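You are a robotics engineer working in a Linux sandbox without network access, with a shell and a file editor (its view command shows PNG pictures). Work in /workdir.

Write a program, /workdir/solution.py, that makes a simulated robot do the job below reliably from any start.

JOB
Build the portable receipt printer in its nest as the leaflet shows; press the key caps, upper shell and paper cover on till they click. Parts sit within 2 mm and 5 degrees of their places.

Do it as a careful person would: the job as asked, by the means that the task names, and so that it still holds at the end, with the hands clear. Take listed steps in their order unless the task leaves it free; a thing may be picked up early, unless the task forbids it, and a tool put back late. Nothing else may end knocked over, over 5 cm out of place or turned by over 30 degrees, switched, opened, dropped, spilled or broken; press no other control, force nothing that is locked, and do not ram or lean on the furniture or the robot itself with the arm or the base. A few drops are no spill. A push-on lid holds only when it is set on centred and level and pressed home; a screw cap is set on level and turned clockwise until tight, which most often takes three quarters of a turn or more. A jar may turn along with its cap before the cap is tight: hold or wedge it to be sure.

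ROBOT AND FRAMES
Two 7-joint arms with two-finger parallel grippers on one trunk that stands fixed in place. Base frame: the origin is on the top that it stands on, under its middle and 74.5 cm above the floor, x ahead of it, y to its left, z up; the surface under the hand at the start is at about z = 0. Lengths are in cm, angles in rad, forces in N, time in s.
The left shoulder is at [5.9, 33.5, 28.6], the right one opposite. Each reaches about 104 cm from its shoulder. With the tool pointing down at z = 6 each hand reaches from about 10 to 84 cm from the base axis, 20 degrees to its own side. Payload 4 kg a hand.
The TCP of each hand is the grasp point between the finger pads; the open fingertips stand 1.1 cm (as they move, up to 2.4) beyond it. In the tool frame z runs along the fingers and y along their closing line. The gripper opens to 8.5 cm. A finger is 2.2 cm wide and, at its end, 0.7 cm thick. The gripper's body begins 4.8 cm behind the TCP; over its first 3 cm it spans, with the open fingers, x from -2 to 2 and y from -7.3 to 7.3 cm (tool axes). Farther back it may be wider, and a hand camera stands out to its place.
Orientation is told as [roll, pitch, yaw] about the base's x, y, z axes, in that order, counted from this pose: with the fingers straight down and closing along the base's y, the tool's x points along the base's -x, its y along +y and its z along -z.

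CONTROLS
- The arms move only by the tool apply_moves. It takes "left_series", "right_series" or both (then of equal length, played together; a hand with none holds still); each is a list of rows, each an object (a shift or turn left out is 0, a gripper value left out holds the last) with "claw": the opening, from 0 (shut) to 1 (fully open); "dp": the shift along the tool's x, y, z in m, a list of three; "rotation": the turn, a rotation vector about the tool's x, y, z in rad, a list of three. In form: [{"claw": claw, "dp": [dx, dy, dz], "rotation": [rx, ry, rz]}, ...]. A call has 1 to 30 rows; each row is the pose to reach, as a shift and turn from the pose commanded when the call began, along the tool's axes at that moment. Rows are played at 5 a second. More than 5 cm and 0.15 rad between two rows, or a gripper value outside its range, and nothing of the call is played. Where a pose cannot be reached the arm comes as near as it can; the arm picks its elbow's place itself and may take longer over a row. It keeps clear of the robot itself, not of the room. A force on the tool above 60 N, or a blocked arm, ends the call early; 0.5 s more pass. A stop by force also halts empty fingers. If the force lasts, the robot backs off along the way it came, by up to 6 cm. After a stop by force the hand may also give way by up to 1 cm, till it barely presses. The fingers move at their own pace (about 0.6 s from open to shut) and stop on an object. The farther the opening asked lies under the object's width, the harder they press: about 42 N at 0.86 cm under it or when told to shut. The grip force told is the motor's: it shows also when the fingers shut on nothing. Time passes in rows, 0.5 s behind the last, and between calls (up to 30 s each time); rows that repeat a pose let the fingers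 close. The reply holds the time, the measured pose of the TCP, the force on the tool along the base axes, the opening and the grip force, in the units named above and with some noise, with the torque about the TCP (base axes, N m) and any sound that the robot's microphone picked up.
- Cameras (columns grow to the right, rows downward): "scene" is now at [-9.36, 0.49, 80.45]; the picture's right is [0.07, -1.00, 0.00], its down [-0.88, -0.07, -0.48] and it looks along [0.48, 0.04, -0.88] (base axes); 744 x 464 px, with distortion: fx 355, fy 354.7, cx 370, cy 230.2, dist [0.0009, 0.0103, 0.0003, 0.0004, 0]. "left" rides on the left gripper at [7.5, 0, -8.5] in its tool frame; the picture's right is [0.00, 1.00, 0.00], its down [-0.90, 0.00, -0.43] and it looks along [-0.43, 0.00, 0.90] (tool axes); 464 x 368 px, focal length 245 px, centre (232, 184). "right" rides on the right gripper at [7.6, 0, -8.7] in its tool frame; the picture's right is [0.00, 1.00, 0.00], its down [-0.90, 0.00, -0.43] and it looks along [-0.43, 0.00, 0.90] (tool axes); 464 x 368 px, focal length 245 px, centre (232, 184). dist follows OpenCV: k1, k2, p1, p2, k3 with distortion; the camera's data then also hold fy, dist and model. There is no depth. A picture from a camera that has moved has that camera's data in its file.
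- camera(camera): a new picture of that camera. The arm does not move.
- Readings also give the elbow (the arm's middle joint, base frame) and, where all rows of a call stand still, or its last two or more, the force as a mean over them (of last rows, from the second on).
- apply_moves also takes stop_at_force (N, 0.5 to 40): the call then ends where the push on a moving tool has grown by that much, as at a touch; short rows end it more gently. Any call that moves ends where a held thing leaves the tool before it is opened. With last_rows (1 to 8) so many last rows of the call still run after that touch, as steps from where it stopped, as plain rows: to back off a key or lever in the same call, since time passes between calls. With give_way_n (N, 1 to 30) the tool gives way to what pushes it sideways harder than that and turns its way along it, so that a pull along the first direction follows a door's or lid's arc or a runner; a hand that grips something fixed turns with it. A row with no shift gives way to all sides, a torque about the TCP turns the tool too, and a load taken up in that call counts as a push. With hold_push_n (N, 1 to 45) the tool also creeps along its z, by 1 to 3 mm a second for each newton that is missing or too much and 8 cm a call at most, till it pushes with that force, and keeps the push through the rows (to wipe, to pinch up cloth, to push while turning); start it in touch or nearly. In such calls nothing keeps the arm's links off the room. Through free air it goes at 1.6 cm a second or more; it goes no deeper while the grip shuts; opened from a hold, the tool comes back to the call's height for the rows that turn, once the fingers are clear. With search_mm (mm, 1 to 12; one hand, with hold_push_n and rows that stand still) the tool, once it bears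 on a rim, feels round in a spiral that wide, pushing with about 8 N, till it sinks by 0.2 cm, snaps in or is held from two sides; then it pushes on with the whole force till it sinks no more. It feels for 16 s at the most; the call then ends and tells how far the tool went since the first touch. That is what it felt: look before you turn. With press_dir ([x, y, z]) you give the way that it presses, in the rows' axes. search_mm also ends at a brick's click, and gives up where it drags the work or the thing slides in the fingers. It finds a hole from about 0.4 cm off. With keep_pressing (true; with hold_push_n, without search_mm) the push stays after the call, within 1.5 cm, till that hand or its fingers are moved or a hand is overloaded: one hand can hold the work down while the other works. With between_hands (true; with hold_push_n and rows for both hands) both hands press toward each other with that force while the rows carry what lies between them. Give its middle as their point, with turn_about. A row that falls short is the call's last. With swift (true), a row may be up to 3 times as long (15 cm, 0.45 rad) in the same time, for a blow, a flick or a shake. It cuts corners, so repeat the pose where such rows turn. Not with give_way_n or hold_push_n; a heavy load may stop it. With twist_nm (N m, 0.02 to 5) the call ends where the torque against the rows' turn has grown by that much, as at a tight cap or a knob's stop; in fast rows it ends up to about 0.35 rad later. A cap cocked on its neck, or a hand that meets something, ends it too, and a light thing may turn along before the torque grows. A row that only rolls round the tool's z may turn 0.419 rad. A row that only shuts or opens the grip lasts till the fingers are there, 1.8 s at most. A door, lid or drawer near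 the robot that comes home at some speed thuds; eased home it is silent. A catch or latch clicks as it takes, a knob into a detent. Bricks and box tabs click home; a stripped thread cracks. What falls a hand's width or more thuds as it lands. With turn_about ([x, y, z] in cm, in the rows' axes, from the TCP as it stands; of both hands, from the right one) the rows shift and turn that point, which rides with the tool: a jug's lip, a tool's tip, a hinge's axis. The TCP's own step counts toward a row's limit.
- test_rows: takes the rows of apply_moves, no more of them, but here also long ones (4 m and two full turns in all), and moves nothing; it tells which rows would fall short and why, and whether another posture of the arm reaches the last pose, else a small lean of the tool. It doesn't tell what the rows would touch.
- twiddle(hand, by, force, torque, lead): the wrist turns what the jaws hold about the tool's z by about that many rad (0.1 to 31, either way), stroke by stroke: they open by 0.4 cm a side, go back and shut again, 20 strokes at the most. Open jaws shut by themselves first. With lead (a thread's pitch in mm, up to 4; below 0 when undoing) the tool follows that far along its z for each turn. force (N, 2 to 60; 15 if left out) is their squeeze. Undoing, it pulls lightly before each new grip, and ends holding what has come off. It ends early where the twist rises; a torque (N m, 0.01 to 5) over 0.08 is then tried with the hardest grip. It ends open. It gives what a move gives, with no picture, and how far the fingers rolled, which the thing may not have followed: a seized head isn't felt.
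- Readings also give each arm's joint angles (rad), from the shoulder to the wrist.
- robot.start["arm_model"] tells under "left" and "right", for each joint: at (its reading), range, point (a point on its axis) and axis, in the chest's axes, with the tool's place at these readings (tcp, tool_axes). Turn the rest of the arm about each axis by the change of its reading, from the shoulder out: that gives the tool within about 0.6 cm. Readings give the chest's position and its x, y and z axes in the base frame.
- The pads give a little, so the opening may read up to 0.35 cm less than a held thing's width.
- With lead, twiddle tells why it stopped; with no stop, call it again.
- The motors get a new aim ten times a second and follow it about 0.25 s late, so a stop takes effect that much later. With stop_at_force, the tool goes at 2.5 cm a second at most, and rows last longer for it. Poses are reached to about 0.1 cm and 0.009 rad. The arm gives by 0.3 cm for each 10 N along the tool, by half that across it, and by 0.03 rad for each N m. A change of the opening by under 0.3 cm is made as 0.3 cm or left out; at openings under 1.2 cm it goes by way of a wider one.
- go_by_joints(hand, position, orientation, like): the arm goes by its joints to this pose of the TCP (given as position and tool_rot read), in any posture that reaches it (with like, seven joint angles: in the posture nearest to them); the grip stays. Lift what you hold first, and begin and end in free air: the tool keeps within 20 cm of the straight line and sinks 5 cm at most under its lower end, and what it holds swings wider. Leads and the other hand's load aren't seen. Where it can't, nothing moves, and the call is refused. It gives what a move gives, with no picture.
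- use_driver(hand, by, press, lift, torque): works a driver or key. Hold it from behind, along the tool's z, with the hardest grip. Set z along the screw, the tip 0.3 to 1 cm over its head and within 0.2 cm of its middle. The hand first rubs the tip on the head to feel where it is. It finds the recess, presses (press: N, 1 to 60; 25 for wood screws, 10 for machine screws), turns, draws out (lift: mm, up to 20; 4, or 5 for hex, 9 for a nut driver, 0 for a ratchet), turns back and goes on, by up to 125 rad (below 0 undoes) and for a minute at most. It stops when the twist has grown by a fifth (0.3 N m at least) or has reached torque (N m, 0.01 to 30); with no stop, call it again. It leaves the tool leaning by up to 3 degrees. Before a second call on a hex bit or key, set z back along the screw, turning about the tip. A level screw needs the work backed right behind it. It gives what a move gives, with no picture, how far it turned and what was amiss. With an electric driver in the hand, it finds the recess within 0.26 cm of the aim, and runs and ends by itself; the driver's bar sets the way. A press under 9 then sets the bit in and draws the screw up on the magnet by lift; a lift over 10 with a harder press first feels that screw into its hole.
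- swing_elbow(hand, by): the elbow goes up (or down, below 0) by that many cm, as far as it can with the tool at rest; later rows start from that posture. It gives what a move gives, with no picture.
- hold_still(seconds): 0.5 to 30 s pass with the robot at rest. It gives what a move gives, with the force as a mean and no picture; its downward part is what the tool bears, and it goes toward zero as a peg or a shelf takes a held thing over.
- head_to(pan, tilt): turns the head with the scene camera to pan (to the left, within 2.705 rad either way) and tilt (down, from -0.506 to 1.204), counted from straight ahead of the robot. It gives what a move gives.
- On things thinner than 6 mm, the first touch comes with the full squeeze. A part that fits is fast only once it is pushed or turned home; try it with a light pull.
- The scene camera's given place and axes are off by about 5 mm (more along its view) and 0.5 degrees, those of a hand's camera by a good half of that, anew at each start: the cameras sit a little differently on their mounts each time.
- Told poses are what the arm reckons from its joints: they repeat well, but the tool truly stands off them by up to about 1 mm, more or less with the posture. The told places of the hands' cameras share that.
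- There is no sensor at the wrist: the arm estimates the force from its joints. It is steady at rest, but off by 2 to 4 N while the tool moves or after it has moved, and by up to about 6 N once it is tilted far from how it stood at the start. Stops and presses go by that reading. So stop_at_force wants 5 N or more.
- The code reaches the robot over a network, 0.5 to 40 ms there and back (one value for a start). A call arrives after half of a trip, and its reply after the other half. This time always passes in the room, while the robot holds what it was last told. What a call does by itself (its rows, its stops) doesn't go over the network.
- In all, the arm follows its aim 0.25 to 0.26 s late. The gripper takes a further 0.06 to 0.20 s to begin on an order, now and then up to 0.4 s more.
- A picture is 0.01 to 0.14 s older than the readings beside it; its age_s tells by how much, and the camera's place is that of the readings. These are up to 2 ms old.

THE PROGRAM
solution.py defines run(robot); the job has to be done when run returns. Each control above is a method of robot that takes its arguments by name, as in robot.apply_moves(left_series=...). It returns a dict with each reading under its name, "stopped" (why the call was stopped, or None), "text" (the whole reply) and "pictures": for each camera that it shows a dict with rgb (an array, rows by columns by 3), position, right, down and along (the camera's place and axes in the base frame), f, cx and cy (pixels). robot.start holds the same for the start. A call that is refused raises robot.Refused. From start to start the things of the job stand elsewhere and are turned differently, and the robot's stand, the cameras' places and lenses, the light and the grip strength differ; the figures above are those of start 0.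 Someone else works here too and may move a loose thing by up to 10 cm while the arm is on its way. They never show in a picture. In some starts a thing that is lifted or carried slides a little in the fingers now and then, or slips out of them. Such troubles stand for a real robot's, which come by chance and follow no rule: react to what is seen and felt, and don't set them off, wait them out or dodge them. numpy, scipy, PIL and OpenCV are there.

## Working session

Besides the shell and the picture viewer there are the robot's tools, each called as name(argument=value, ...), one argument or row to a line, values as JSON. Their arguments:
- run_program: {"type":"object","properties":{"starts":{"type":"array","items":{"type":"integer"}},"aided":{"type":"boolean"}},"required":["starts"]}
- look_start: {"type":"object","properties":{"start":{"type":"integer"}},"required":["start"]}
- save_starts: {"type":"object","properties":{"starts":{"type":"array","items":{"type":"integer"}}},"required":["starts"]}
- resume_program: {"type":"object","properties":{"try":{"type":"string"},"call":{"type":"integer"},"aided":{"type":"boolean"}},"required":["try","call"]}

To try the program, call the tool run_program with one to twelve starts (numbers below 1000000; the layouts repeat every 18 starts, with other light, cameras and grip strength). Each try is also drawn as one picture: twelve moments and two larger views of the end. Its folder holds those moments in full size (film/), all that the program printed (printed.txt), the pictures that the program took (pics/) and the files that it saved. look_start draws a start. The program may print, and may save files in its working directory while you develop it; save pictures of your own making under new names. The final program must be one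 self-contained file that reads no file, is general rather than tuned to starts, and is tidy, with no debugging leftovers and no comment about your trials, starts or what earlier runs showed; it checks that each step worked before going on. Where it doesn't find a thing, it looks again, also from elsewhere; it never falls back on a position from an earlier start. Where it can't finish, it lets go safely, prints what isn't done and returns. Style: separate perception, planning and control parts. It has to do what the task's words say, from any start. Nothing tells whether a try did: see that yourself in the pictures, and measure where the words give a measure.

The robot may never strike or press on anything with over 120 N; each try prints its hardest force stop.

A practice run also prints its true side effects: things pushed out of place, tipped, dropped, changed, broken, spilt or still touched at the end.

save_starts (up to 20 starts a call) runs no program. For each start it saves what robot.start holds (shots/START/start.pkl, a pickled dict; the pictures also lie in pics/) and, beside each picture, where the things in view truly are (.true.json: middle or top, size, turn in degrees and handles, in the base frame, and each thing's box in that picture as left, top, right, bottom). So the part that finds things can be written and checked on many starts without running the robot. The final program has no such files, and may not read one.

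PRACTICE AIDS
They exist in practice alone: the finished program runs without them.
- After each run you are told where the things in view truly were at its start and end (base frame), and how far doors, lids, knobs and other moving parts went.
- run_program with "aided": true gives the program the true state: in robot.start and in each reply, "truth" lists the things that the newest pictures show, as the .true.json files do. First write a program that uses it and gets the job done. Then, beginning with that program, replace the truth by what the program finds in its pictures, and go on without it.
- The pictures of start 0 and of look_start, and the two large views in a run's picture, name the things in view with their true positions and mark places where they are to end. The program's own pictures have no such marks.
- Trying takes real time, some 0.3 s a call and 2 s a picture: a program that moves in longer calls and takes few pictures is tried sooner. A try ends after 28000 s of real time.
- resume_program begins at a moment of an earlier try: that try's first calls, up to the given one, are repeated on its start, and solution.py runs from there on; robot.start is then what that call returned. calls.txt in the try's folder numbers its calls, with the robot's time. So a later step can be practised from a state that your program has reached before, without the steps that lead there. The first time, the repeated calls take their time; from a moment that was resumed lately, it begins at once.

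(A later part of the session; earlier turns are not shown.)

```bash
cd /workdir && sed -n 271,525p src/d_plan.py
```

```text
                opening = min(grip.width + spare, FULL_OPENING)
                gap = min(shut_gap, self.bench_gap(hand_boxes(opening), tool, name))
                if gap > least:
                    found.append((strain + shortfall(gap, 0.9, 2.5) + 0.6 * (spares[0] - spare), pose @ turn, opening))
        return sorted(found, key=first)

    def seat_of(self, name):
        seat = SHAPES[name].seat
        return self.things[seat.host] @ seat.pose

    def seat_near(self, name):
        """The pose in its seat that a part is at, but for what pictures can't tell apart; None if it is elsewhere."""
        for turn in SHAPES[name].turns:
            shift, angle = offset(SHAPES[name], self.seat_of(name) @ turn, self.things[name])
            if shift < 0.3 and angle < 0.08:
                return self.seat_of(name) @ turn

    def seatings(self, name):
        """For each hold with which a hand can seat the part: the plans that lack only the pick. Upright holds if possible."""
        found = []
        for tilts in ((0.0,), (0.2, -0.2, 0.35, -0.35)):
            for side, (cost, grip, hold) in product(SIDES, self.holds(name, tilts, True)):
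                puts = self.stands(name, raised(self.seat_of(name), grip.release), side, grip, hold, (0.5,), -0.1)
                found += [[Plan(cost + put[0], side, grip, hold, None, None, put[1], True) for put in puts[:8]]] if puts else []
            if any(plans[0].cost < 5 for plans in found):
                break
        return found

    def picks(self, name, pose, side, grip, hold):
        """Where the tool can take a part. Inside the printer the fingers have little room."""
        widest = min(grip.width + 1.8, FULL_OPENING)
        found = self.stands(name, pose, side, grip, hold, (1.8, 1.0), 0.2, widest)
        if not found and np.linalg.norm(pose[:2, 3] - self.things["nest"][:2, 3]) < 9:
            return self.stands(name, pose, side, grip, hold, (0.6,), -0.2, widest)
        return found

    def swing(self, side, tool, other_tool):
        return abs(self.limbs[side].polar(tool)[3] - self.limbs[side].polar(other_tool)[3])

    def direct(self, name, pose, seatings):
        """Plans that take the part from `pose` straight to its seat."""
        plans = []
        for puts in seatings:
            side, grip, hold = puts[0][1:4]
            for (cost, part, opening), put in product(self.picks(name, pose, side, grip, hold)[:12], puts):
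                cost += put.cost + 0.15 * self.swing(side, part @ hold, put.goal @ hold)
                plans.append(put._replace(cost=cost, opening=opening, pick=part @ hold))
        return plans

    def free_spots(self, name, room):
        """Places on the bare bench that may have room for the part and the fingers; roomy ones near the nest first."""
        nest, shape = self.things["nest"][:3, 3], SHAPES[name]
        points = np.c_[pixel_grid((-42, -42), (43, 43), 3).reshape(-1, 2) + nest[:2], np.zeros(29 ** 2)]
        spheres = np.c_[points, np.full(len(points), shape.radius)][:, None]
        body = np.concatenate([TRUNK, *(limb.column for limb in self.limbs.values())])
        apart = np.minimum(self.room_gaps(spheres + [0, 0, 0, 6]), mutual_gaps(spheres, body) - 5)
        gaps = np.minimum(room(points) - shape.radius, apart)
        possible = np.minimum(room(points) - shape.half[:2].min(), apart) > 1.2
        nearest = np.min([np.linalg.norm(points - limb.shoulder * [1, 1, 0], axis=1) for limb in self.limbs.values()], axis=0)
        spots, wanted = [], 10 if len(shape.lies) > 1 else 5     # standing a toppled part up takes more room
        for k in np.argsort(shortfall(gaps, wanted, 60) + np.linalg.norm(points - nest, axis=1) + 20 * (nearest < 27)):
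            if possible[k] and all(np.linalg.norm(points[k] - spot) > 6 for spot in spots):
                spots.append(points[k])
        return spots[:10]

    def stops(self, name, seatings):
        """Poses for a part on the bench, each with its cost. Given seatings, it must be able to go on to its seat."""
        shape, room = SHAPES[name], self.room(name)
        footprint = np.c_[pixel_grid((-1, -1), (1.1, 1.1), 0.25).reshape(-1, 2), np.zeros(81)] * shape.half
        for rank, spot in enumerate(self.free_spots(name, room)):
            for yaw in np.arange(0, 2 * PI / shape.fold, PI / 4) if shape.fold else [0.0]:
                pose = shape.lying(*spot[:2], yaw, 0.0)
                if room(placed(pose, footprint)).min() < 1.0:
                    continue
                onward = min((plan.cost for plan in self.direct(name, pose, seatings)), default=np.inf) if seatings else 0.0
                if np.isfinite(onward):
                    yield onward + 0.2 * rank, pose

    def leeway(self, plan, goal):
        """For a part that is not yet set down upright: what it costs to take it again, leaning the other way."""
        if goal[2, 2] > 0.95:
            return 0.0
        again = min((goal @ plan.hold @ pose_at(pitch=way * np.ptp(LEANS)) for way in (-1, 1)), key=lambda tool: tool[2, 2])
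        return min(self.strain(plan.side, again), 6.0)

    def via_bench(self, name, picks, seatings=()):
        """Completes plans that end with the part in the hand: it is set down at a handy place. The cheapest first."""
        plans = []
        for onward, stop in self.stops(name, seatings) if picks else ():
            for plan in picks:
                pose = stop @ attitude(plan.hold)
                pose = raised(pose, max(-SHAPES[name].bottom(pose), 0.1 - ground_gap(pose @ plan.hold, plan.grip.width)))
                for put_cost, goal, _ in self.stands(name, pose, plan.side, plan.grip, plan.hold, (1.0,))[:2]:
                    swing = self.swing(plan.side, plan.pick, goal @ plan.hold)
                    cost = plan.cost + put_cost + onward + self.leeway(plan, goal) + 0.15 * swing
                    plans.append(plan._replace(cost=cost, goal=goal))
            if len(plans) > 24 * len(picks):
                break
        return sorted(plans, key=first)

    def staged(self, name, seatings):
        """Plans that take the part by any grip, if need be with the tool tilted, and set it down at a handier place."""
        pose = self.things[name]
        holds = chain(self.holds(name, (0.0, 0.25, -0.25, 0.5, -0.5, *LEANS), False),
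                      self.righting_holds(name) if is_toppled(pose) else ())
        picks = [Plan(cost + stand[0], side, grip, hold, stand[2], stand[1] @ hold, None, False)
                 for side, (cost, grip, hold) in product(SIDES, holds) for stand in self.picks(name, pose, side, grip, hold)[:4]]
        return self.via_bench(name, sorted(picks, key=first)[:8], seatings)

    def drags(self, name):
        """Ways to drag a part off the printer's side under shut fingers: (cost, side, the tool's pose on top of it, shift)."""
        shape, nest, found = SHAPES[name], self.things["nest"], []
        middle = placed(inverse(nest) @ self.things[name], shape.middle)
        outside = np.abs(middle[:2]) - SHAPES["lower shell"].half[:2]
        outward = np.sign(middle) * (np.arange(3) == outside.argmax())
        touch = placed(nest, middle + max(1.25 - outside.max(), 0) * outward)
        way, top = nest[:3, :3] @ outward, placed(self.things[name], shape.corners)[:, 2].max()
        for side, flip in product(SIDES, (0, PI)) if -0.5 * shape.radius < outside.max() < 2.5 + shape.radius else ():
            tool = pose_at(*touch[:2], top + fingertip(0), np.arctan2(way[1], way[0]) + flip) @ FINGERS_DOWN
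            shift = way * (shape.radius + 3)
            found.append((self.strain(side, tool, 0.0) + self.strain(side, shifted(tool, shift), 0.0), side, tool, shift))
        return sorted((drag for drag in found if np.isfinite(drag[0])), key=first)

    def neighbours(self, name, loose):
        """The loose parts with their gaps to this one or to its seat, the closest first."""
        gaps = [(min(thing_gap(name, pose, other, self.things[other]) for pose in (self.things[name], self.seat_of(name))), other)
                for other in loose if other != name]
        return sorted(gaps)

    # ---- viewpoints

    def viewpoints(self, side, point, height, winding):
        """Tool poses from which the hand's camera sees a point of the bench, with their costs; best near `winding`."""
        found = []
        for yaw, offset in product(np.arange(12) * PI / 6, (0.0, -6.0, 4.0, -10.0)):
            tool = pose_at(*point[:2], height, yaw) @ FINGERS_DOWN @ pose_at(x=offset)
            limb = self.limbs[side]
            room = self.room_gaps(limb.spheres(tool, OPEN_HAND))
            cost = (self.strain(side, tool) + shortfall(room, 6, 6) + shortfall(limb.lean(tool), 9, 4)
                    + 0.25 * abs(offset) + abs(limb.polar(tool)[3] - winding))
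            if np.isfinite(cost) and room > 1.5:
                found.append((cost, tool))
        return sorted(found, key=first)

    def porches(self, side, load, now, over):
        """Tool poses beside the nest from which a load goes the last bit to its seat, which lies under `over`."""
        toll, limb, found = self.toll(load), self.limbs[side], []
        for angle, distance in product(np.arange(8) * PI / 4, (6, 8, 10, 12)):
            tool = shifted(over, pose_at(yaw=heading(over) + angle)[:3, 0] * distance)
            spheres = limb.spheres(np.linspace(tool, over, 4), hand_spheres(load.grip.width, load))
            room, body = self.room_gaps(spheres[0]), self.body_gaps(side, spheres[:3]).min()
            cost = (self.strain(side, raised(tool, -3)) + shortfall(room, 6, 6) + shortfall(body, 3, 6) + 2 * toll(tool[None])[0]
                    + 0.3 * distance + 0.08 * np.linalg.norm((tool - now)[:2, 3]))
            if np.isfinite(cost) and room > 1.5:
                found.append((cost, tool))
        return [tool for _, tool in sorted(found, key=first)[:9:3]] + [over]

    def sweep(self, point):
        """Points all over the work area; first those that are near the given one or have not been seen bare."""
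        points = np.c_[pixel_grid((-45, -45), (46, 46), 15).reshape(-1, 2), np.zeros(49)]
        points = placed(self.things["nest"], points[np.linalg.norm(points, axis=1) < 51] + [*self.dice.uniform(-7, 7, 2), 0])
        points = points[self.room_gaps(np.c_[points, np.ones(len(points))][:, None]) > 2]
        return points[np.argsort(np.linalg.norm(points - point, axis=1) + 5 * self.room()(points))]

    # ---- ways

    def detours(self, limb, ends, floor, load, count=500):
        """Polar poses to go by between two ends, those that make the cheapest way first."""
        between = ends[0] + self.dice.random((count, 1)) * (ends[1] - ends[0])
        anywhere = between.copy()
        anywhere[:, :4] = self.dice.uniform([ends[:, 0].min() - 0.4, 22, floor, 0.6],
                                            [ends[:, 0].max() + 0.4, 62, floor + 25, 2 * PI - 0.6], (count, 4))
        points = np.choose(self.dice.choice(4, (count, 6), p=[0.2, 0.2, 0.2, 0.4]), [*ends, between, anywhere])
        points[0] = ends.mean(0)
        points[1::4, 1:3], points[1::4, 4:] = np.maximum(DRAWN_IN, [0, floor]), 0
        costs = polar_distance(points, ends[:, None])
        if load:
            legs = np.linspace(ends[:, None], points, 12)
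            costs *= 1 + self.toll(load)(limb.tools(legs.reshape(-1, 6))).reshape(12, 2, count).mean(0)
            costs += points[:, 2] - floor
        return points[np.argsort(costs.sum(0))]

    def ways(self, side, start, goal, opening, load, floor, other_arm):
        """Clear ways between two polar poses, as tool poses, with the TCP above `floor` between them; roomy ones first."""
        limb, hand, ends = self.limbs[side], hand_spheres(opening, load), np.array([start, goal])
        ends[:, 2] = np.maximum(ends[:, 2], floor)

        def margins(tools):
            spheres = limb.spheres(tools, hand)
            return np.array([limb.slack(tools), limb.lean(tools), self.body_gaps(side, spheres, other_arm),
                             self.room_gaps(spheres)])

        anchors = limb.tools([start, goal, *ends])
        tightest = margins(anchors)[:, None] - 0.3

        def clear(polar, wanted):
            """Near its ends, a way may be as tight as they are."""
            tools = limb.tools(polar)
            allowed = (tightest + 0.08 * cdist(tools[:, :2, 3], anchors[:, :2, 3])).min(-1)
            return (margins(tools) >= np.minimum(allowed, np.c_[wanted])).all(0)

        def headway(a, b, wanted):
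            """The share of the straight way from a to b that is clear."""
            return np.cumprod(clear(np.linspace(a, b, int(polar_distance(a, b) / 2.5) + 2), wanted))[1:].mean()

        def grow(tree, point, wanted):
            """Adds a route to the point to a tree of routes, and gives it; else one that leads part of the way there."""
            for route in [tree[0], *sorted(tree[1:], key=lambda route: polar_distance(route[-1], point))[1::-1]]:
                share = headway(route[-1], point, wanted)
                if share == 1:
                    tree.append([*route, point])
                    return tree[-1]
            if share * polar_distance(route[-1], point) > 5:
                tree.append([*route, route[-1] + 0.8 * share * (point - route[-1])])

        def straightened(corners, wanted):
            kept = corners[:1]
            for corner, following in zip(corners[1:], corners[2:]):
                kept += [corner] * int(headway(kept[-1], following, wanted) < 1)
            return [*kept, corners[-1]]

        for wanted, count in (([0, 7, 3.0, 2.5], 120), ([0, 1, 1.5, 1.8], 400)):
            trees, points = [[[end]] for end in ends], self.detours(limb, ends, floor, load)
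            for point in points[clear(points, wanted)][:count]:
                there, back = (grow(tree, point, wanted) for tree in trees)
                if there and back:
                    yield limb.rows([start, *straightened(there, wanted), *straightened(back, wanted)[-2::-1], goal])

    def parking(self, side, now, busy):
        """Polar poses for an idle arm that are clear of the room and of the `busy` spheres, the handiest first."""
        limb = self.limbs[side]
        polar = np.array([(bearing, *stance, np.clip(now[3], 1.0, 2 * PI - 1.0), 0, 0)
                          for bearing, stance in product(np.arange(limb.sector[0] + 0.2, limb.sector[1] - 0.1, 0.3), STANCES)])
        spheres = limb.spheres(limb.tools(polar), OPEN_HAND)
        gaps = np.minimum(self.room_gaps(spheres) - 2, self.body_gaps(side, spheres))
        costs = (shortfall(mutual_gaps(spheres, busy), 16, 20) + shortfall(gaps, 8, 8) + 0.7 * np.abs(polar[:, 0] - now[0])
                 + 3 * (polar[:, 0] * np.sign(limb.shoulder[1]) < -0.7))
        return [polar[k] for k in np.argsort(costs) if gaps[k] > 2]


def polar_distance(a, b):
    return np.linalg.norm((a - b) * POLAR_SCALE, axis=-1)


def other_side(side):
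    return SIDES[1 - SIDES.index(side)]


def shortfall(value, wanted, weight):
    """A cost that grows from 0 to `weight` as the value falls from what is wanted to 0."""
    return weight * np.maximum(1 - value / wanted, 0) ** 2
```

```bash
cd /workdir && sed -n 1,320p src/c_see.py
```

```text
# ======================================================================== perception

class View:
    """A picture with its camera. `hidden` marks the pixels that the robot itself covers."""

    def __init__(self, picture, camera=None):
        self.rgb = picture["rgb"].astype(np.float32)
        self.camera = told_camera(picture) if camera is None else camera
        self.focal = np.array([picture["f"], picture.get("fy", picture["f"])], float)
        self.centre = np.array([picture["cx"], picture["cy"]], float)
        if "dist" in picture:
            matrix = np.array([[self.focal[0], 0, self.centre[0]], [0, self.focal[1], self.centre[1]], [0, 0, 1]])
            self.rgb = cv2.undistort(self.rgb, matrix, np.array(picture["dist"], float))
        self.hidden = (self.rgb.max(2) == 0).astype(np.uint8)
        self.balanced, self.known_slopes = self.rgb / 128, {}

    @property
    def eye(self):
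        return self.camera[:3, 3]

    def depth(self, points):
        return (points - self.eye) @ self.camera[:3, 2]

    def project(self, points):
        local = (points - self.eye) @ self.camera[:3, :3]
        return local[..., :2] / np.maximum(local[..., 2:], 0.1) * self.focal + self.centre

    def rays(self, pixels):
        flat = (pixels - self.centre) / self.focal
        return np.concatenate([flat, np.ones_like(flat[..., :1])], -1) @ self.camera[:3, :3].T

    def on_level(self, pixels, z):
        rays = self.rays(np.asarray(pixels, float))
        return self.eye + rays * (z - self.eye[2]) / np.minimum(rays[..., 2:], -0.05)

    def shows(self, pixels):
        return sample(1 - self.hidden, pixels, cv2.INTER_NEAREST, cv2.BORDER_CONSTANT) > 0

    def share(self, shape, pose):
        """How much of a thing is in the picture."""
        return self.shows(self.project(placed(pose, shape.middle + np.r_[CORNERS, CORNERS / 2] * shape.half))).mean()

    def paint_hull(self, mask, points):
        points = points[self.depth(points) > 1.0]
        if len(points) > 2:
            cv2.fillConvexPoly(mask, cv2.convexHull(np.round(self.project(points)).astype(np.int32)), 1)

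    def outlines(self, bodies):
        """A mask of the pixels that the (shape, pose) pairs cover."""
        mask = np.zeros_like(self.hidden)
        for shape, pose in bodies:
            self.paint_hull(mask, placed(pose, shape.corners))
        return mask

    def hide_fingers(self, tool, opening):
        for centre, half in zip(*hand_boxes(opening, whole=False)):
            self.paint_hull(self.hidden, placed(tool, centre + CORNERS * (half + 0.04)))

    def hide_spheres(self, spheres):
        around = unit(np.array(list(product((-1, 0, 1), repeat=3)), float))
        for sphere in spheres:
            self.paint_hull(self.hidden, sphere[:3] + sphere[3] * around)

    def balance(self, middle, reach):
        """Expresses the colours as multiples of the bench top's, which prevails within `reach` of `middle`."""
        logs = np.log(cv2.resize(self.rgb, None, fx=0.25, fy=0.25, interpolation=cv2.INTER_AREA) + 4)
        pixels = 4 * pixel_grid((0, 0), logs.shape[1::-1], 1) + 1.5
        near = np.linalg.norm(self.on_level(pixels, 0)[..., :2] - middle[:2], axis=-1) < reach
        near = self.shows(pixels) & (near | (near.sum() < 200))
        plain = near & (np.ptp(logs, axis=-1) < 0.4) & (logs.mean(-1) > np.percentile(logs[near].mean(-1), 90) - 0.7)
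        level = np.median(logs[plain if plain.any() else near], axis=0)
        for blur in (60, 60, 25, 12, 12):
            weight = (near * likeness(tone(np.exp(logs - level)), width=0.45) ** 2)[..., None].astype(np.float32)
            sums = cv2.GaussianBlur(np.concatenate([weight * logs, weight], -1), (0, 0), blur)
            level = (sums[..., :3] + 0.01 * level) / (sums[..., 3:] + 0.01)
        self.balanced = self.rgb / cv2.resize(np.exp(level) - 4, self.rgb.shape[1::-1])

    def slopes(self, spread):
        """For each tone and 16 directions: how clearly it rises that way within `spread` pixels, from 0 to 255."""
        if spread not in self.known_slopes:
            tones = cv2.GaussianBlur(tone(self.balanced), (0, 0), 0.7)
            du, dv = (cv2.Sobel(tones, -1, 1 - k, k) / 8 for k in (0, 1))
            size = np.hypot(du, dv) + 1e-6
            disc = cv2.getStructuringElement(cv2.MORPH_ELLIPSE, (2 * spread + 1,) * 2)
            clear = 255 * size ** 2 / (size ** 2 + 0.06)
            maps = (clear * cv2.pow(np.maximum((du * np.cos(way) + dv * np.sin(way)) / size, 0), 6)
                    for way in np.arange(16, dtype=np.float32) * PI / 8)
            self.known_slopes[spread] = np.array([cv2.dilate(m.astype(np.uint8), disc) for m in maps])
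        return self.known_slopes[spread]


class BenchMap:
    """Where the bench top has been seen bare, in cells of 1 cm."""

    REACH = 95

    def __init__(self, supports):
        cells = pixel_grid([-self.REACH] * 2, [self.REACH + 1] * 2, 1)
        self.points = np.dstack([cells, np.zeros(cells.shape[:2])])
        self.bare = np.zeros(cells.shape[:2], np.uint8)
        self.supports = supports        # points where things stand; the top is sure to reach between them

    def add(self, view):
        pixels = view.project(self.points)
        self.bare |= view.shows(pixels) & (likeness(tone(sample(view.balanced, pixels)), width=1.0) > 0.35)

    def hull(self, points):
        return cv2.convexHull(np.round(np.array(points)[:, :2] + self.REACH).astype(np.int32))

    def room(self, bodies):
        """A function of points: how far the bare top reaches round each, with the (shape, pose) pairs on it."""
        top = cv2.fillConvexPoly(np.zeros_like(self.bare), self.hull(self.supports), 1)
        free = cv2.dilate(top, np.ones((11, 11), np.uint8)) & cv2.medianBlur(self.bare, 3)
        for shape, pose in bodies:
            cv2.fillConvexPoly(free, self.hull(placed(pose, shape.corners)), 0)
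        distances = cv2.distanceTransform(free, cv2.DIST_L2, 5)
        return lambda points: sample(distances, points[..., :2] + self.REACH)


def told_camera(picture):
    camera = np.eye(4)
    camera[:3, :3] = Rotation.from_matrix(np.array([picture[k] for k in ("right", "down", "along")]).T).as_matrix()
    camera[:3, 3] = picture["position"]
    return camera


def pixel_grid(low, high, step):
    return np.stack(np.meshgrid(np.arange(low[0], high[0], step), np.arange(low[1], high[1], step)), -1).astype(float)


def sample(image, pixels, how=cv2.INTER_LINEAR, border=cv2.BORDER_REPLICATE):
    flat = np.clip(pixels, -1e4, 1e4).astype(np.float32).reshape(-1, 2)
    rows = np.concatenate([flat, np.zeros((1024 - len(flat) % 1024, 2), np.float32)]).reshape(-1, 1024, 2)
    values = cv2.remap(image, rows, None, how, borderMode=border)
    return values.reshape(-1, *image.shape[2:])[:len(flat)].reshape(pixels.shape[:-1] + image.shape[2:])


def tone(colours):
    """Brightness and two hue measures, 0 for the bench top and scaled so that 1 is a clear difference."""
    r, g, b = np.moveaxis(np.log(0.87 * np.maximum(colours, 0) + 0.13), -1, 0)
    return np.stack([(r + g + b) / 3 / 0.22, (r - g) / 0.11, ((r + g) / 2 - b) / 0.13], -1).astype(np.float32)


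def likeness(seen, wanted=np.zeros(3), width=0.8):
    """Near 1 where the tones agree. The stronger a colour, the more it varies with the light."""
    return 1 / (1 + ((seen - wanted) ** 2).sum(-1) / (2 * width ** 2 + 0.25 * (wanted ** 2).sum(-1))) ** 2


def looks_like(seen, colours, shape):
    """The likeness of tones to a thing's colours, under any sheen that its surface may have."""
    return np.max([likeness(seen, tone((colours ** 2 + sheen) ** 0.5)) for sheen in shape.sheens], axis=0)


def first_hit(centres, halves, rounds, origin, rays):
    """For each ray: the distance to the first solid that it meets, that solid, and the normal there."""
    start = (origin - centres) / halves
    step = np.where(np.abs(rays) < 1e-9, 1e-9, rays)[:, None] / halves
    near, far = (-np.sign(step) - start) / step, (np.sign(step) - start) / step
    a, b, c = (step ** 2 * rounds).sum(-1) + 1e-12, (start * step * rounds).sum(-1), (start ** 2 * rounds).sum(-1) - 1
    root = np.sqrt(np.maximum(b * b - a * c, 0))
    near = np.where(rounds, ((-b - root) / a)[..., None], near)
    far = np.where(rounds, ((-b + root) / a)[..., None], far)
    distance = np.where((near.max(-1) < far.min(-1)) & (near.max(-1) > 0), near.max(-1), np.inf)
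    solid = len(centres) - 1 - np.argmin(distance[:, ::-1], 1)
    ray = np.arange(len(rays))
    distance, near = distance[ray, solid], near[ray, solid]
    spot = start[solid] + step[ray, solid] * np.minimum(distance, 1e4)[:, None]
    return distance, solid, unit(spot * (near == near.max(-1, keepdims=True)))


def render(bodies, eye, rays):
    """The colour and the distance that each ray should show, given (shape, pose) pairs on the bench."""
    colour, distance = np.ones((len(rays), 3)), np.full(len(rays), np.inf)
    ground = eye + rays * eye[2] / np.maximum(-rays[:, 2:], 0.05)
    for shape, pose in bodies:
        if pose[2, 3] < 1.5 and not (shape.clear or shape.lean):
            outside = np.maximum(np.abs(placed(inverse(pose), ground) - shape.middle) - shape.half, 0)[:, :2]
            shadow = np.exp(-2 * np.linalg.norm(outside, axis=1) / shape.top) * shape.radius / (shape.radius + 1)
            colour *= 1 - 0.45 * shadow[:, None]
    for shape, pose in sorted(bodies, key=lambda body: body[0].clear):
        offset = placed(pose, shape.middle) - eye
        which = np.flatnonzero(np.linalg.norm(np.cross(unit(rays), offset), axis=1) < np.linalg.norm(shape.half) + 0.1)
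        if not len(which):
            continue
        hit, solid, normal = first_hit(shape.centres, shape.halves, shape.round, placed(inverse(pose), eye),
                                       rays[which] @ pose[:3, :3])
        front = hit < distance[which]
        which, paint = which[front], shape.colours[solid[front]]
        if shape.clear:
            colour[which] = paint * (0.35 + 0.65 * colour[which])
        else:
            upward = normal[front, 2] if shape.lean else normal[front] @ pose[2, :3]
            colour[which] = paint * (0.48 + 0.52 * np.maximum(upward, 0) ** 0.6)[:, None]
        distance[which] = hit[front]
    return colour, distance


def edge_pieces(shape, eye, toppled):
    """Short runs of five points along the shape's edges, seen from `eye` in its own frame, with each run's inset."""
    runs, insets = [], []
    along = np.linspace(0.1, 0.9, 5)
    length = max(0.9, shape.radius / 8)

    def line(a, b, trim, inset=0.0):
        span = np.linalg.norm(b - a) - 2 * trim
        count = max(1, round(span / length))
        for k in range(count if span > 0.15 else 0):
            runs.append(a + np.outer(trim + span * (k + along) / count, unit(b - a)))
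            insets.append(inset * np.ones(3))

    for solid in (s for s in shape.solids if s.traced):
        centre, half, axes = np.array(solid.centre), np.array(solid.half), np.eye(3)
        if solid.axis < 0:
            for k, side, end in product(range(2 + toppled), (-1, 1), (1, -1) if half[2] > 0.1 else (1,)):
                out, up = np.delete(axes, k, 0) * [[side], [end]]
                middle = centre + (out + up) * half
                normal = unit(np.cross(axes[k], middle - eye))
                normal *= np.sign(normal @ (out + up))
                outline = min(normal @ out, normal @ up) > 0
                if outline or solid.fillet < 0.15:
                    inset = solid.fillet * (normal @ (out + up) - 1) * normal if outline else 0.0
                    line(middle - axes[k] * half, middle + axes[k] * half, min(0.55, 0.12 * half[k] + solid.fillet), inset)
        else:
            axis, (a, b) = axes[solid.axis], np.delete(axes, solid.axis, 0)
            radius, count = half @ a, 12 if half @ a > 0.5 else 6
            for end, k in product((1, -1) if half @ axis > 0.1 else (1,), range(count)):
                angle = (k + along) * 2 * PI / count
                runs.append(centre + end * axis * half + radius * (np.outer(np.cos(angle), a) + np.outer(np.sin(angle), b)))
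                insets.append(np.zeros(3))
            sight = eye - centre - axis * ((eye - centre) @ axis)
            sine = min(1.0, radius / np.linalg.norm(sight))
            for side in (-1, 1):
                middle = centre + radius * (sine * unit(sight) + side * np.sqrt(1 - sine ** 2) * np.cross(axis, unit(sight)))
                line(middle - axis * half, middle + axis * half, 0.2)
    return np.array(runs), np.array(insets)


def visible_edges(view, shape, pose, others):
    """The edge pieces that the camera should see: their points, their normals in the picture, the colours on both sides."""
    runs, insets = edge_pieces(shape, placed(inverse(pose), view.eye), is_toppled(pose) and not shape.lean)
    points = placed(pose, runs)
    pixels = view.project(points)
    normals = unit(np.gradient(pixels, axis=1)) @ [[0, 1], [-1, 0]]
    probes = pixels[:, 2, None] + normals[:, 2, None] * np.array([-0.6, 0.6])[:, None]
    colour, distance = render([(shape, pose), *others], view.eye, view.rays(probes.reshape(-1, 2)))
    keep = np.linalg.norm(colour[1::2] - colour[::2], axis=1) > 0.2
    keep &= distance.reshape(-1, 2).min(1) > 0.975 * view.depth(points[:, 2])
    return placed(pose, runs - insets[:, None])[keep], normals[keep], colour.reshape(-1, 2, 3)[keep]


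# ---- rough search: compare the colours and edges that a thing should show with the picture

class Likeness:
    """Compares a picture with how a thing would look at poses near a guess."""

    def __init__(self, view, shape, guess):
        self.view, self.shape = view, shape
        self.pixel = max(view.depth(placed(guess, shape.middle)) / view.focal[0], 0.03)
        self.blur = max(0.3, shape.radius / 30 / self.pixel)
        self.tones = tone(cv2.GaussianBlur(view.balanced, (0, 0), self.blur))

    def colour_scores(self, pose, shifts=np.zeros((1, 3))):
        """For each shift of the pose: near 1 where the picture has the thing's colours, and they end where they should."""
        view, shape = self.view, self.shape
        half = shape.half + np.clip(0.22 * shape.radius, 0.55, 2.0) * np.array([1, 1, 0.3])
        corners = view.project(placed(pose, shape.middle + CORNERS * half)).clip(-500, 1200)
        low, high = corners.min(0), corners.max(0) + 1
        step = np.sqrt(np.prod(high - low) / 450)
        grid = pixel_grid(low, high, step)
        rays = view.rays(grid.reshape(-1, 2))
        around = first_hit(shape.middle[None], half[None], np.zeros((1, 3), bool), placed(inverse(pose), view.eye),
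                           rays @ pose[:3, :3])[0]
        colours, distance = render([(shape, pose)], view.eye, rays)
        colours = cv2.GaussianBlur(colours.reshape(*grid.shape[:2], 3), (0, 0), np.hypot(self.blur, 0.7) / step).reshape(-1, 3)
        near = np.isfinite(around)
        colours, on = colours[near], np.isfinite(distance)[near]
        if on.sum() < 5 or on.all():
            return np.zeros(len(shifts))
        pixels = view.project(view.eye + rays[near] * np.where(on, distance[near], around[near])[:, None] + shifts[:, None])
        seen, shown, tones = sample(self.tones, pixels), view.shows(pixels), tone(colours)
        gain = (looks_like(seen[:, on], colours[on], shape) - likeness(seen[:, on])) * shown[:, on]
        inside = gain.sum(1) / np.maximum(shown[:, on].sum(1), 0.7 * on.sum()) / (1.05 - likeness(tones[on]).mean())
        spill = likeness(seen[:, ~on], np.median(tones[on], 0)) - likeness(seen[:, ~on], tones[~on])
        return np.maximum(inside, 0) * np.where(shown[:, ~on], 0.55 - 0.55 * spill, 0.6).mean(1)

    def edge_scores(self, pose, shifts, slopes):
        """For each shift of the pose, which may include a small turn: the share of the thing's edges that the picture has."""
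        points, normals, colours = visible_edges(self.view, self.shape, pose, ())
        rise = tone(colours[:, 1]) - tone(colours[:, 0])
        channel = np.abs(rise * [1, 0.8, 0.8]).argmax(1)
        uphill = normals[:, 2] * np.sign(np.take_along_axis(rise, channel[:, None], 1))
        way = np.round(np.arctan2(uphill[:, 1], uphill[:, 0]) * 8 / PI).astype(int) % 16
        moved = points[:, 2] + shifts[:, None, :3]
        if shifts.shape[1] > 3:
            moved += np.cross(shifts[:, None, 3:], points[:, 2] - placed(pose, self.shape.middle))
        pixels = self.view.project(moved)
        u, v = np.moveaxis(np.round(pixels).clip(0, np.array(slopes.shape[2:0:-1]) - 1).astype(int), -1, 0)
        shown = self.view.shows(pixels)
        return (slopes[way, v, u, channel] * shown).sum(1) / 255 / (np.maximum(shown.sum(1), 0.7 * len(way)) + 1)

    def best(self, guess, reach, step, yaws):
        """For each of the turns: the best score within reach of the guess, and its pose."""
        offsets = np.arange(-np.ceil(reach / step), np.ceil(reach / step) + 1) * step
        shifts = np.array([(x, y, 0) for x in offsets for y in offsets])
        slopes, finds = self.view.slopes(int(0.7 * step / self.pixel + 0.5)), []
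        for yaw in yaws:
            pose = self.shape.lying(*guess[:2, 3], heading(guess) + yaw, guess[2, 3])
            scores = np.sqrt(self.colour_scores(pose, shifts)) * self.edge_scores(pose, shifts, slopes)
            finds.append((float(scores.max()), shifted(pose, shifts[scores.argmax()])))
        return finds


def matches(view, shape, guess, reach, swing, count=1):
    """The poses near the guess (within `reach` and `swing`) that look most like the picture, with their scores."""
    compare = Likeness(view, shape, guess)
    step, turn = max(reach / 6, shape.radius / 9), PI / 12
    swing = min(swing, PI / shape.fold) if shape.fold else 0.0
    yaws = np.arange(-round(swing / turn), round(swing / turn) + (swing < PI / max(shape.fold, 1))) * turn
    rough = compare.best(guess, reach, step, yaws)
```

```bash
cd /workdir && sed -n 321,620p src/c_see.py
```

```text
    peaks = [find for k, find in enumerate(rough) if find[0] >= max(rough[k - 1][0], rough[(k + 1) % len(rough)][0])]
    finer = np.array([0, -0.5, 0.5, -0.25, 0.25])[:5 if swing else 1] * turn
    finds = [max(compare.best(pose, step, step / 3, finer), key=first) for _, pose in sorted(peaks, key=first)[::-1][:count]]
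    return sorted(finds, key=first, reverse=True)


def main_colours(shape):
    """The colours that make up most of the thing as seen from above, and their mean."""
    targets = pixel_grid(-shape.half, shape.half, shape.radius / 15).reshape(-1, 2)
    colours, distance = render([(shape, shape.lying(0, 0, 0))], np.array([0, 0, 100.0]), np.c_[targets / 100, -np.ones(len(targets))])
    colours = colours[np.isfinite(distance)]
    kinds, counts = np.unique(colours.round(1), axis=0, return_counts=True)
    return [colours.mean(0), *kinds[counts > 0.15 * len(colours)]]


def likely_places(view, shape, middle, reach, taken, count):
    """Points of the bench, within reach of the middle, around which the picture has the thing's colours.

    Those of a small thing may run together, so any speck of its size counts as well.
    """
    scale, span = max(0.22, shape.radius / 10), reach + 2 * shape.radius
    flat = pixel_grid(middle - span, middle + span, scale)
    points = np.dstack([flat, np.full(flat.shape[:2], shape.rests[0] + shape.middle[2])])
    pixels = view.project(points)
    seen, weight = sample(tone(view.balanced), pixels), view.shows(pixels) * (1 - 0.7 * sample(taken, pixels))
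    coloured = np.max([looks_like(seen, colour, shape) for colour in main_colours(shape)], axis=0)
    places, blur = [], 0.42 * shape.radius / scale
    for alike in (coloured, 1.0)[:1 + (shape.radius < 1.5)]:
        gain = (np.maximum(alike - likeness(seen), 0) * weight).astype(np.float32)
        blobs = cv2.GaussianBlur(gain, (0, 0), blur) - cv2.GaussianBlur(gain, (0, 0), 2.2 * blur)
        # A blob curves both ways; the ridge that a long edge makes does not.
        uu, vv, uv = (cv2.Sobel(blobs, -1, *orders, ksize=5) for orders in ((2, 0), (0, 2), (1, 1)))
        blobs *= np.clip(6 * (uu * vv - uv ** 2) / ((uu + vv) ** 2 + 1e-9), 0, 1) * (np.linalg.norm(flat - middle[:2], axis=-1) < reach)
        peaks = (blobs == cv2.dilate(blobs, np.ones((9, 9), np.uint8))) & (blobs > 0.015)
        places += [point for point in points[peaks][np.argsort(-blobs[peaks])][:count]
                   if all(np.linalg.norm(point - place) > 0.5 for place in places)]
    return places


def search(view, shape, middle, reach, others=(), count=3):
    """Looks for a thing within reach of a point; gives (score, pose) pairs, the best first."""
    taken, finds = view.outlines(others), []
    for point in likely_places(view, shape, middle, reach, taken, count):
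        doubt = 0.5 * sample(taken, view.project(point[None]))[0]
        found = matches(view, shape, shape.lying(*point[:2], 0), 0.3 * shape.radius + 0.6, PI, 3 if shape.fold == 1 else 2)
        finds += [(score * (1 - doubt), pose) for score, pose in found]
        if shape.radius > 3 and max(finds, key=first)[0] > 0.45:
            break
    return sorted(finds, key=first, reverse=True)


# ---- fine fit: move the model till its edges lie on those in the picture

class Edges:
    """How strongly the pictures show each visible edge piece of some things, at offsets from where it should be."""

    def __init__(self, views, bodies, others, span):
        self.offsets = np.arange(-span, span + 0.01, 0.25)
        self.points, self.response, self.slopes = map(np.concatenate, zip(*(self.measure(view, bodies, others) for view in views)))
        self.count = len(self.points)

    def measure(self, view, bodies, others):
        """The pieces' middles, their strength at each offset, and the pixels across them for each cm that they move."""
        pieces = [visible_edges(view, *body, [*bodies[:k], *bodies[k + 1:], *others]) for k, body in enumerate(bodies)]
        points, normals, colours = map(np.concatenate, zip(*pieces))
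        keep = view.shows(view.project(points)[:, :, None] + normals[:, :, None] * np.array([-2.5, 2.5])[:, None]).all((1, 2))
        points, normals, middles = points[keep], normals[keep], points[keep, 2]
        across_edge = np.arange(self.offsets[0] - 1, self.offsets[-1] + 1.01, 0.25)
        profiles = sample(view.balanced, view.project(points)[:, :, None] + normals[:, :, None] * across_edge[:, None],
                          cv2.INTER_CUBIC).mean(1)
        response = np.einsum("nkc,nc->nk", profiles[:, 8:] - profiles[:, :-8], unit(colours[keep, 1] - colours[keep, 0]))
        slopes = [((view.project(middles + 1e-3 * axis) - view.project(middles)) * normals[:, 2]).sum(1) for axis in np.eye(3)]
        return middles, response, np.stack(slopes, 1) / 1e-3

    def jacobian(self, frame):
        """Pixels across each edge for a twist of the thing along the axes of `frame`."""
        return np.c_[self.slopes @ frame[:3, :3], np.cross(self.points - frame[:3, 3], self.slopes) @ frame[:3, :3]]

    def support(self, moves):
        """The mean edge strength for each row of offsets."""
        index = np.clip(np.round((moves - self.offsets[0]) * 4).astype(int), 0, len(self.offsets) - 1)
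        strength = self.response / np.maximum(self.response.max(1, keepdims=True), 0.12)
        return np.maximum(strength, -0.2)[np.arange(self.count), index].mean(-1)

    def peaks(self):
        """The offset of the edge nearest to each piece, and whether there is one."""
        r = self.response
        tops = (r[:, 1:-1] >= r[:, :-2]) & (r[:, 1:-1] > r[:, 2:])
        merit = tops * r[:, 1:-1] * np.exp(-0.5 * (self.offsets[1:-1] / (0.6 * self.offsets[-1])) ** 2)
        n, k = np.arange(self.count), merit.argmax(1) + 1
        bend = np.minimum(r[n, k - 1] - 2 * r[n, k] + r[n, k + 1], -1e-6)
        return self.offsets[k] + 0.125 * np.clip((r[n, k - 1] - r[n, k + 1]) / bend, -1, 1), merit.max(1) > 0.04


def robust_step(jacobian, offsets, so_far, sigma):
    """The change that moves the edges by their offsets, ignoring strays, with a prior on the whole change."""
    step = np.zeros(len(sigma))
    for scale in (2.0, 1.2, 0.8, 0.6, 0.5, 0.5):
        weight = 1 / (1 + ((offsets - jacobian @ step) / scale) ** 2) ** 2 / 0.4 ** 2
        step = np.linalg.solve(jacobian.T @ (jacobian * weight[:, None]) + np.diag(sigma ** -2.0),
                               jacobian.T @ (weight * offsets) - so_far / sigma ** 2)
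    return step


Fit = namedtuple("Fit", "pose quality count")
ON_BENCH = np.array([0.4, 0.4, 0.02, 0.002, 0.002, 0.05])


def fit(view, shape, guess, others=(), sigma=ON_BENCH, frame=None, riders=(), more_views=()):
    """Fits the edges of a thing and of the riders that move with it.

    `sigma` tells how far it may be off along the axes of `frame`, or else along level axes at its middle.
    """
    frame = pose_at(*placed(guess, shape.middle)) if frame is None else frame
    sigma = sigma * [1, 1, 1, 1, 1, max(1, 3 / shape.radius) if shape.fold else 1e-3]

    def moved(twist):
        return [(body, twisted(frame, twist) @ inverse(frame) @ pose) for body, pose in [(shape, guess), *riders]]

    edges = Edges([view, *more_views], moved(np.zeros(6)), others, 12)
    if edges.count < 4:
        return Fit(guess, 0.0, edges.count)
    jacobian = edges.jacobian(frame)
    _, sizes, directions = np.linalg.svd(jacobian * sigma / np.sqrt(edges.count), full_matrices=False)
    grids = [np.linspace(-1.6, 1.6, 2 * int(min(10, 3.2 * size)) + 1) * (3.2 * size >= 1) for size in sizes[:3]]
    trials = np.array(list(product(*grids))) @ directions[:3]
    twist = sigma * trials[np.argmax(edges.support(trials * sigma @ jacobian.T) - 0.01 * (trials ** 2).sum(1))]
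    for span in (3, 2, 2, 2):
        edges = Edges([view, *more_views], moved(twist), others, span)
        if edges.count < 4:
            return Fit(guess, 0.0, edges.count)
        offsets, found = edges.peaks()
        jacobian = edges.jacobian(twisted(frame, twist))
        step = robust_step(jacobian[found], offsets[found], twist, sigma)
        twist = twist + step
    agree = found & (np.abs(offsets - jacobian @ step) < 0.8)
    return Fit(moved(twist)[0][1], agree.sum() / (edges.count + 4), edges.count)


def offset(shape, a, b):
    """How far a thing's middle moves, and how far it turns, between two poses."""
    return np.linalg.norm(placed(a, shape.middle) - placed(b, shape.middle)), np.linalg.norm(twist_between(a, b)[3:])


def best_fit(view, shape, finds, others=(), sigma=ON_BENCH):
    """Fits the likeliest of the rough finds, at each height that the thing may lie at, and keeps the best."""
    fits = [Fit(np.eye(4), 0.0, 0)]
    for score, pose in [find for find in finds if find[0] > 0.6 * finds[0][0]][:4]:
        top = placed(pose, [0, 0, shape.top])
        for rest in shape.rests if pose[2, 3] in shape.rests else [pose[2, 3]]:
            found = fit(view, shape, shifted(pose, (view.eye - top) / (view.eye - top)[2] * (rest - pose[2, 3])), others, sigma)
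            score = Likeness(view, shape, found.pose).colour_scores(found.pose)[0]
            fits.append(found._replace(quality=found.quality * min(1.0, 0.6 + score) * (score > 0.05)))
    return max(fits, key=lambda found: found.quality)


ASKEW = np.array([0.12, 0.12, 0.12, 0.03, 0.03, 0.03])


def right_way_up(views, shape, pose):
    """The pose, turned over if the pictures show the thing's dark mark on its other face."""
    mark, middle, half = shape.centres[-1], shape.middle, shape.halves[-1]
    ways = np.array([(1, 0, 0), (-1, 0, 0), (0, 1, 0), (0, -1, 0)])

    def shade(pose):
        """The mark's brightness as a share of its rim's; between that of a dark and a plain face where it is hidden."""
        outward = unit(pose[:3, :3] @ (mark - middle))
        values = [sample(view.rgb, view.project(placed(pose, mark + np.array([0.1 * ways, (shape.half + half) / 2 * ways]))))
                  .mean(-1).min(1) for view in views if outward @ unit(view.eye - pose[:3, 3]) > 0.2]
        return min((inside / rim for inside, rim in values), default=0.8)

    return min(pose, pose @ pose_at(z=shape.top, roll=PI), key=shade)


def any_pose(views, shape, point, reach, top, others):
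    """Fits a thing near a point that may lie on any side, aslant, and on other things that are up to `top` high."""
    compares = [Likeness(view, shape, pose_at(*point[:2], top / 2)) for view in views]
    step, dice = max(0.25, shape.radius / 9), np.random.default_rng(0)

    def edge_scores(pose, shifts, slack):
        return np.mean([c.edge_scores(pose, shifts, c.view.slopes(int(slack / c.pixel + 0.5))) for c in compares], axis=0)

    def colour_scores(pose, shifts=np.zeros((1, 3))):
        return np.mean([c.colour_scores(pose, shifts) for c in compares], axis=0)

    def best_shift(pose, reach):
        """The pose at the best place within reach and at any height, with its score."""
        pose, offsets = raised(pose, -shape.bottom(pose)), np.arange(-reach, reach + step, step)
        shifts = np.array(list(product(offsets, offsets, np.arange(-step, top + step, 1.5 * step))))
        scores = edge_scores(pose, shifts, 0.7 * step)
        best = np.argsort(-scores)[:40]
        scores = scores[best] * np.sqrt(0.1 + colour_scores(pose, shifts[best]))
        return scores.max(), shifted(pose, shifts[best[scores.argmax()]])

    def moved(pose, twist):
        frame = pose_at(*placed(pose, shape.middle))
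        return twisted(frame, twist) @ inverse(frame) @ pose

    def refined(pose):
        """The fit that a rough pose leads to, with its score."""
        for scale in (1.0, 0.5, 0.25):
            twists = dice.normal(size=(1500, 6)) * scale * np.array([*[step] * 3, *[0.05 + 0.4 / shape.radius] * 2, 0.12])
            pose = moved(pose, twists[np.argsort(-edge_scores(pose, twists, 0.5 * scale * step))[:15]].mean(0))
        pose, quality, count = fit(views[0], shape, pose, others, ASKEW, pose @ pose_at(*shape.middle), more_views=views[1:])
        quality *= min(1.0, 0.6 + 2 * colour_scores(pose)[0]) * (count + 4) / (count + 12) * (0.9 if pose[2, 2] < -0.5 else 1.0)
        return quality * edge_scores(pose, np.zeros((1, 3)), 0.04)[0], Fit(pose, quality, count)

    def best_of(finds, count):
        return [find for _, find in sorted(finds, key=first, reverse=True)[:count]]

    level = [best_shift(pose_at(*point[:2], 0, yaw) @ shifted(lie, -placed(lie, shape.middle)), reach)
             for lie, yaw in product(shape.lies, np.arange(0, 2 * PI, PI / 12))
             if is_toppled(lie) or yaw < (2 * PI / shape.fold if shape.fold else 0.1)]
    fits = [refined(pose) for pose in best_of(level, 7)]
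    if best_of(fits, 1)[0].quality < 0.72:
        slants = [slant * np.array([0, 0, 0, np.cos(way), np.sin(way), 0])
                  for slant, count in ((0.3, 6), (0.6, 12), (0.9, 12)) for way in np.arange(count) * 2 * PI / count]
        aslant = [best_shift(moved(pose, slant), 3 * step) for pose, slant in product(best_of(level, 5), slants)]
        fits += [refined(pose) for pose in best_of(aslant, 8)]
    found = best_of(fits, 1)[0]
    return found._replace(pose=right_way_up(views, shape, found.pose)) if shape.marked else found


def calibrate(views, shape, guess, swing, others):
    """How a hand camera truly sits (a twist from its told pose) and where the thing lies, from several views of it."""
    sigma = np.array([0.4, 0.4, 0.4, 0.01, 0.01, 0.01, 2.0, 2.0, 1e-3, 1e-4, 1e-4, 0.2])
    told = [view.camera for view in views]
    loose = np.array([0.35, 0.35, 0.35, 0.008, 0.008, 0.03])
    guess = best_fit(views[0], shape, matches(views[0], shape, guess, 2.5, swing, 3), others, loose).pose
    guess = shape.lying(*guess[:2, 3], heading(guess), min(shape.rests, key=lambda rest: abs(rest - guess[2, 3])))
    seen = [best_fit(view, shape, matches(view, shape, guess, 1.5, 0.2), others, loose).pose for view in views]
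    state = np.zeros(12)
    for spell in range(4):
        rows, offsets, count = [], [], 0
        pose = twisted(guess, state[6:])
        for view, camera, own in zip(views, told, seen):
            view.camera = twisted(camera, state[:6])
            edges = Edges([view], [(shape, pose if spell else own)], others, 2.5)
            offset, found = edges.peaks()
            if not spell:
                offset = offset + edges.jacobian(pose) @ twist_between(pose, own)
            rows.append(np.c_[-edges.jacobian(view.camera), edges.jacobian(pose)][found])
            offsets.append(offset[found])
            count += edges.count
        rows, offsets = np.concatenate(rows), np.concatenate(offsets)
        if spell:
            step = robust_step(rows, offsets, state, sigma)
        else:
            step = np.linalg.solve(rows.T @ rows + np.diag(sigma ** -2.0), rows.T @ offsets)
        state = state + step
    return state[:6], Fit(twisted(guess, state[6:]), np.sum(np.abs(offsets - rows @ step) < 0.8) / (count + 2), count)


# ---- the whole bench, from the head camera

SEARCH_ORDER = ("nest", "leaflet", "yellow bin", "black bin", "upper shell", "lower shell", "board", "battery", "roll",
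                "printer module", "cradle", "cover", "red cap", "green cap", "display", "jack")


def facing(views, nest):
    """The nest's pose, turned round if the pictures show its yellow label at the other end."""
    strips = np.array([[[(x, y + dy, 0.82) for dy in (-0.3, 0, 0.3)] for x in (-1.2, 0, 1.2)] for y in (-8.19, 8.19, -5, 5)])
    votes = 0.0
    for view in views:
        pixels = view.project(placed(nest, strips))
        yellow = np.median(tone(sample(view.balanced, pixels))[..., 2].max(2), axis=1)
        votes += (np.clip(yellow[:2] - yellow[2:].max() - 1.2, -1, 2) * view.shows(pixels[:2]).all((1, 2))) @ [1, -1]
    return nest if votes >= 0 else nest @ pose_at(yaw=PI)


def leaflet_pose(view, nest):
    """The leaflet leans on the wall behind the nest. It is hardly brighter than the wall, so only its edges count."""
    shape = SHAPES["leaflet"]
    guess = nest @ shape.lying(0, 21.5, 0)
    shifts = np.array([nest[:3, :2] @ offset for offset in pixel_grid((-15, -4), (15.1, 4.1), 0.5).reshape(-1, 2)])
    scores = Likeness(view, shape, guess).edge_scores(guess, shifts, view.slopes(2))
    return shifted(guess, shifts[np.argmax(scores - 0.003 * np.linalg.norm(shifts, axis=1))])


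def sightings(view, name, things):
    """The places where the head camera's picture may show a thing, the likeliest first, as (score, pose) pairs."""
    shape = SHAPES[name]
    others = [(SHAPES[n], pose) for n, pose in things.items() if n not in (name, "board rest")]
    if name == "nest":
        rough = search(view, shape, np.zeros(3), 80, others, 4)
    elif name == "leaflet":
        return [(1.0, leaflet_pose(view, things["nest"]))]
    else:
        rough = search(view, shape, things["nest"][:3, 3], 70 if name in TALL else 52, others, 3 if shape.radius > 3 else 10)
    finds = []
    for score, pose in rough:
        if score > 0.12 and all(np.linalg.norm(pose[:3, 3] - other[:3, 3]) > shape.radius for _, other in finds):
            finds.append((score, pose))
    if finds and shape.radius > 5:
        pose = fit(view, shape, finds[0][1], others, 2 * ON_BENCH).pose
        finds[0] = finds[0][0], facing([view], pose) if name == "nest" else pose
    return finds
```

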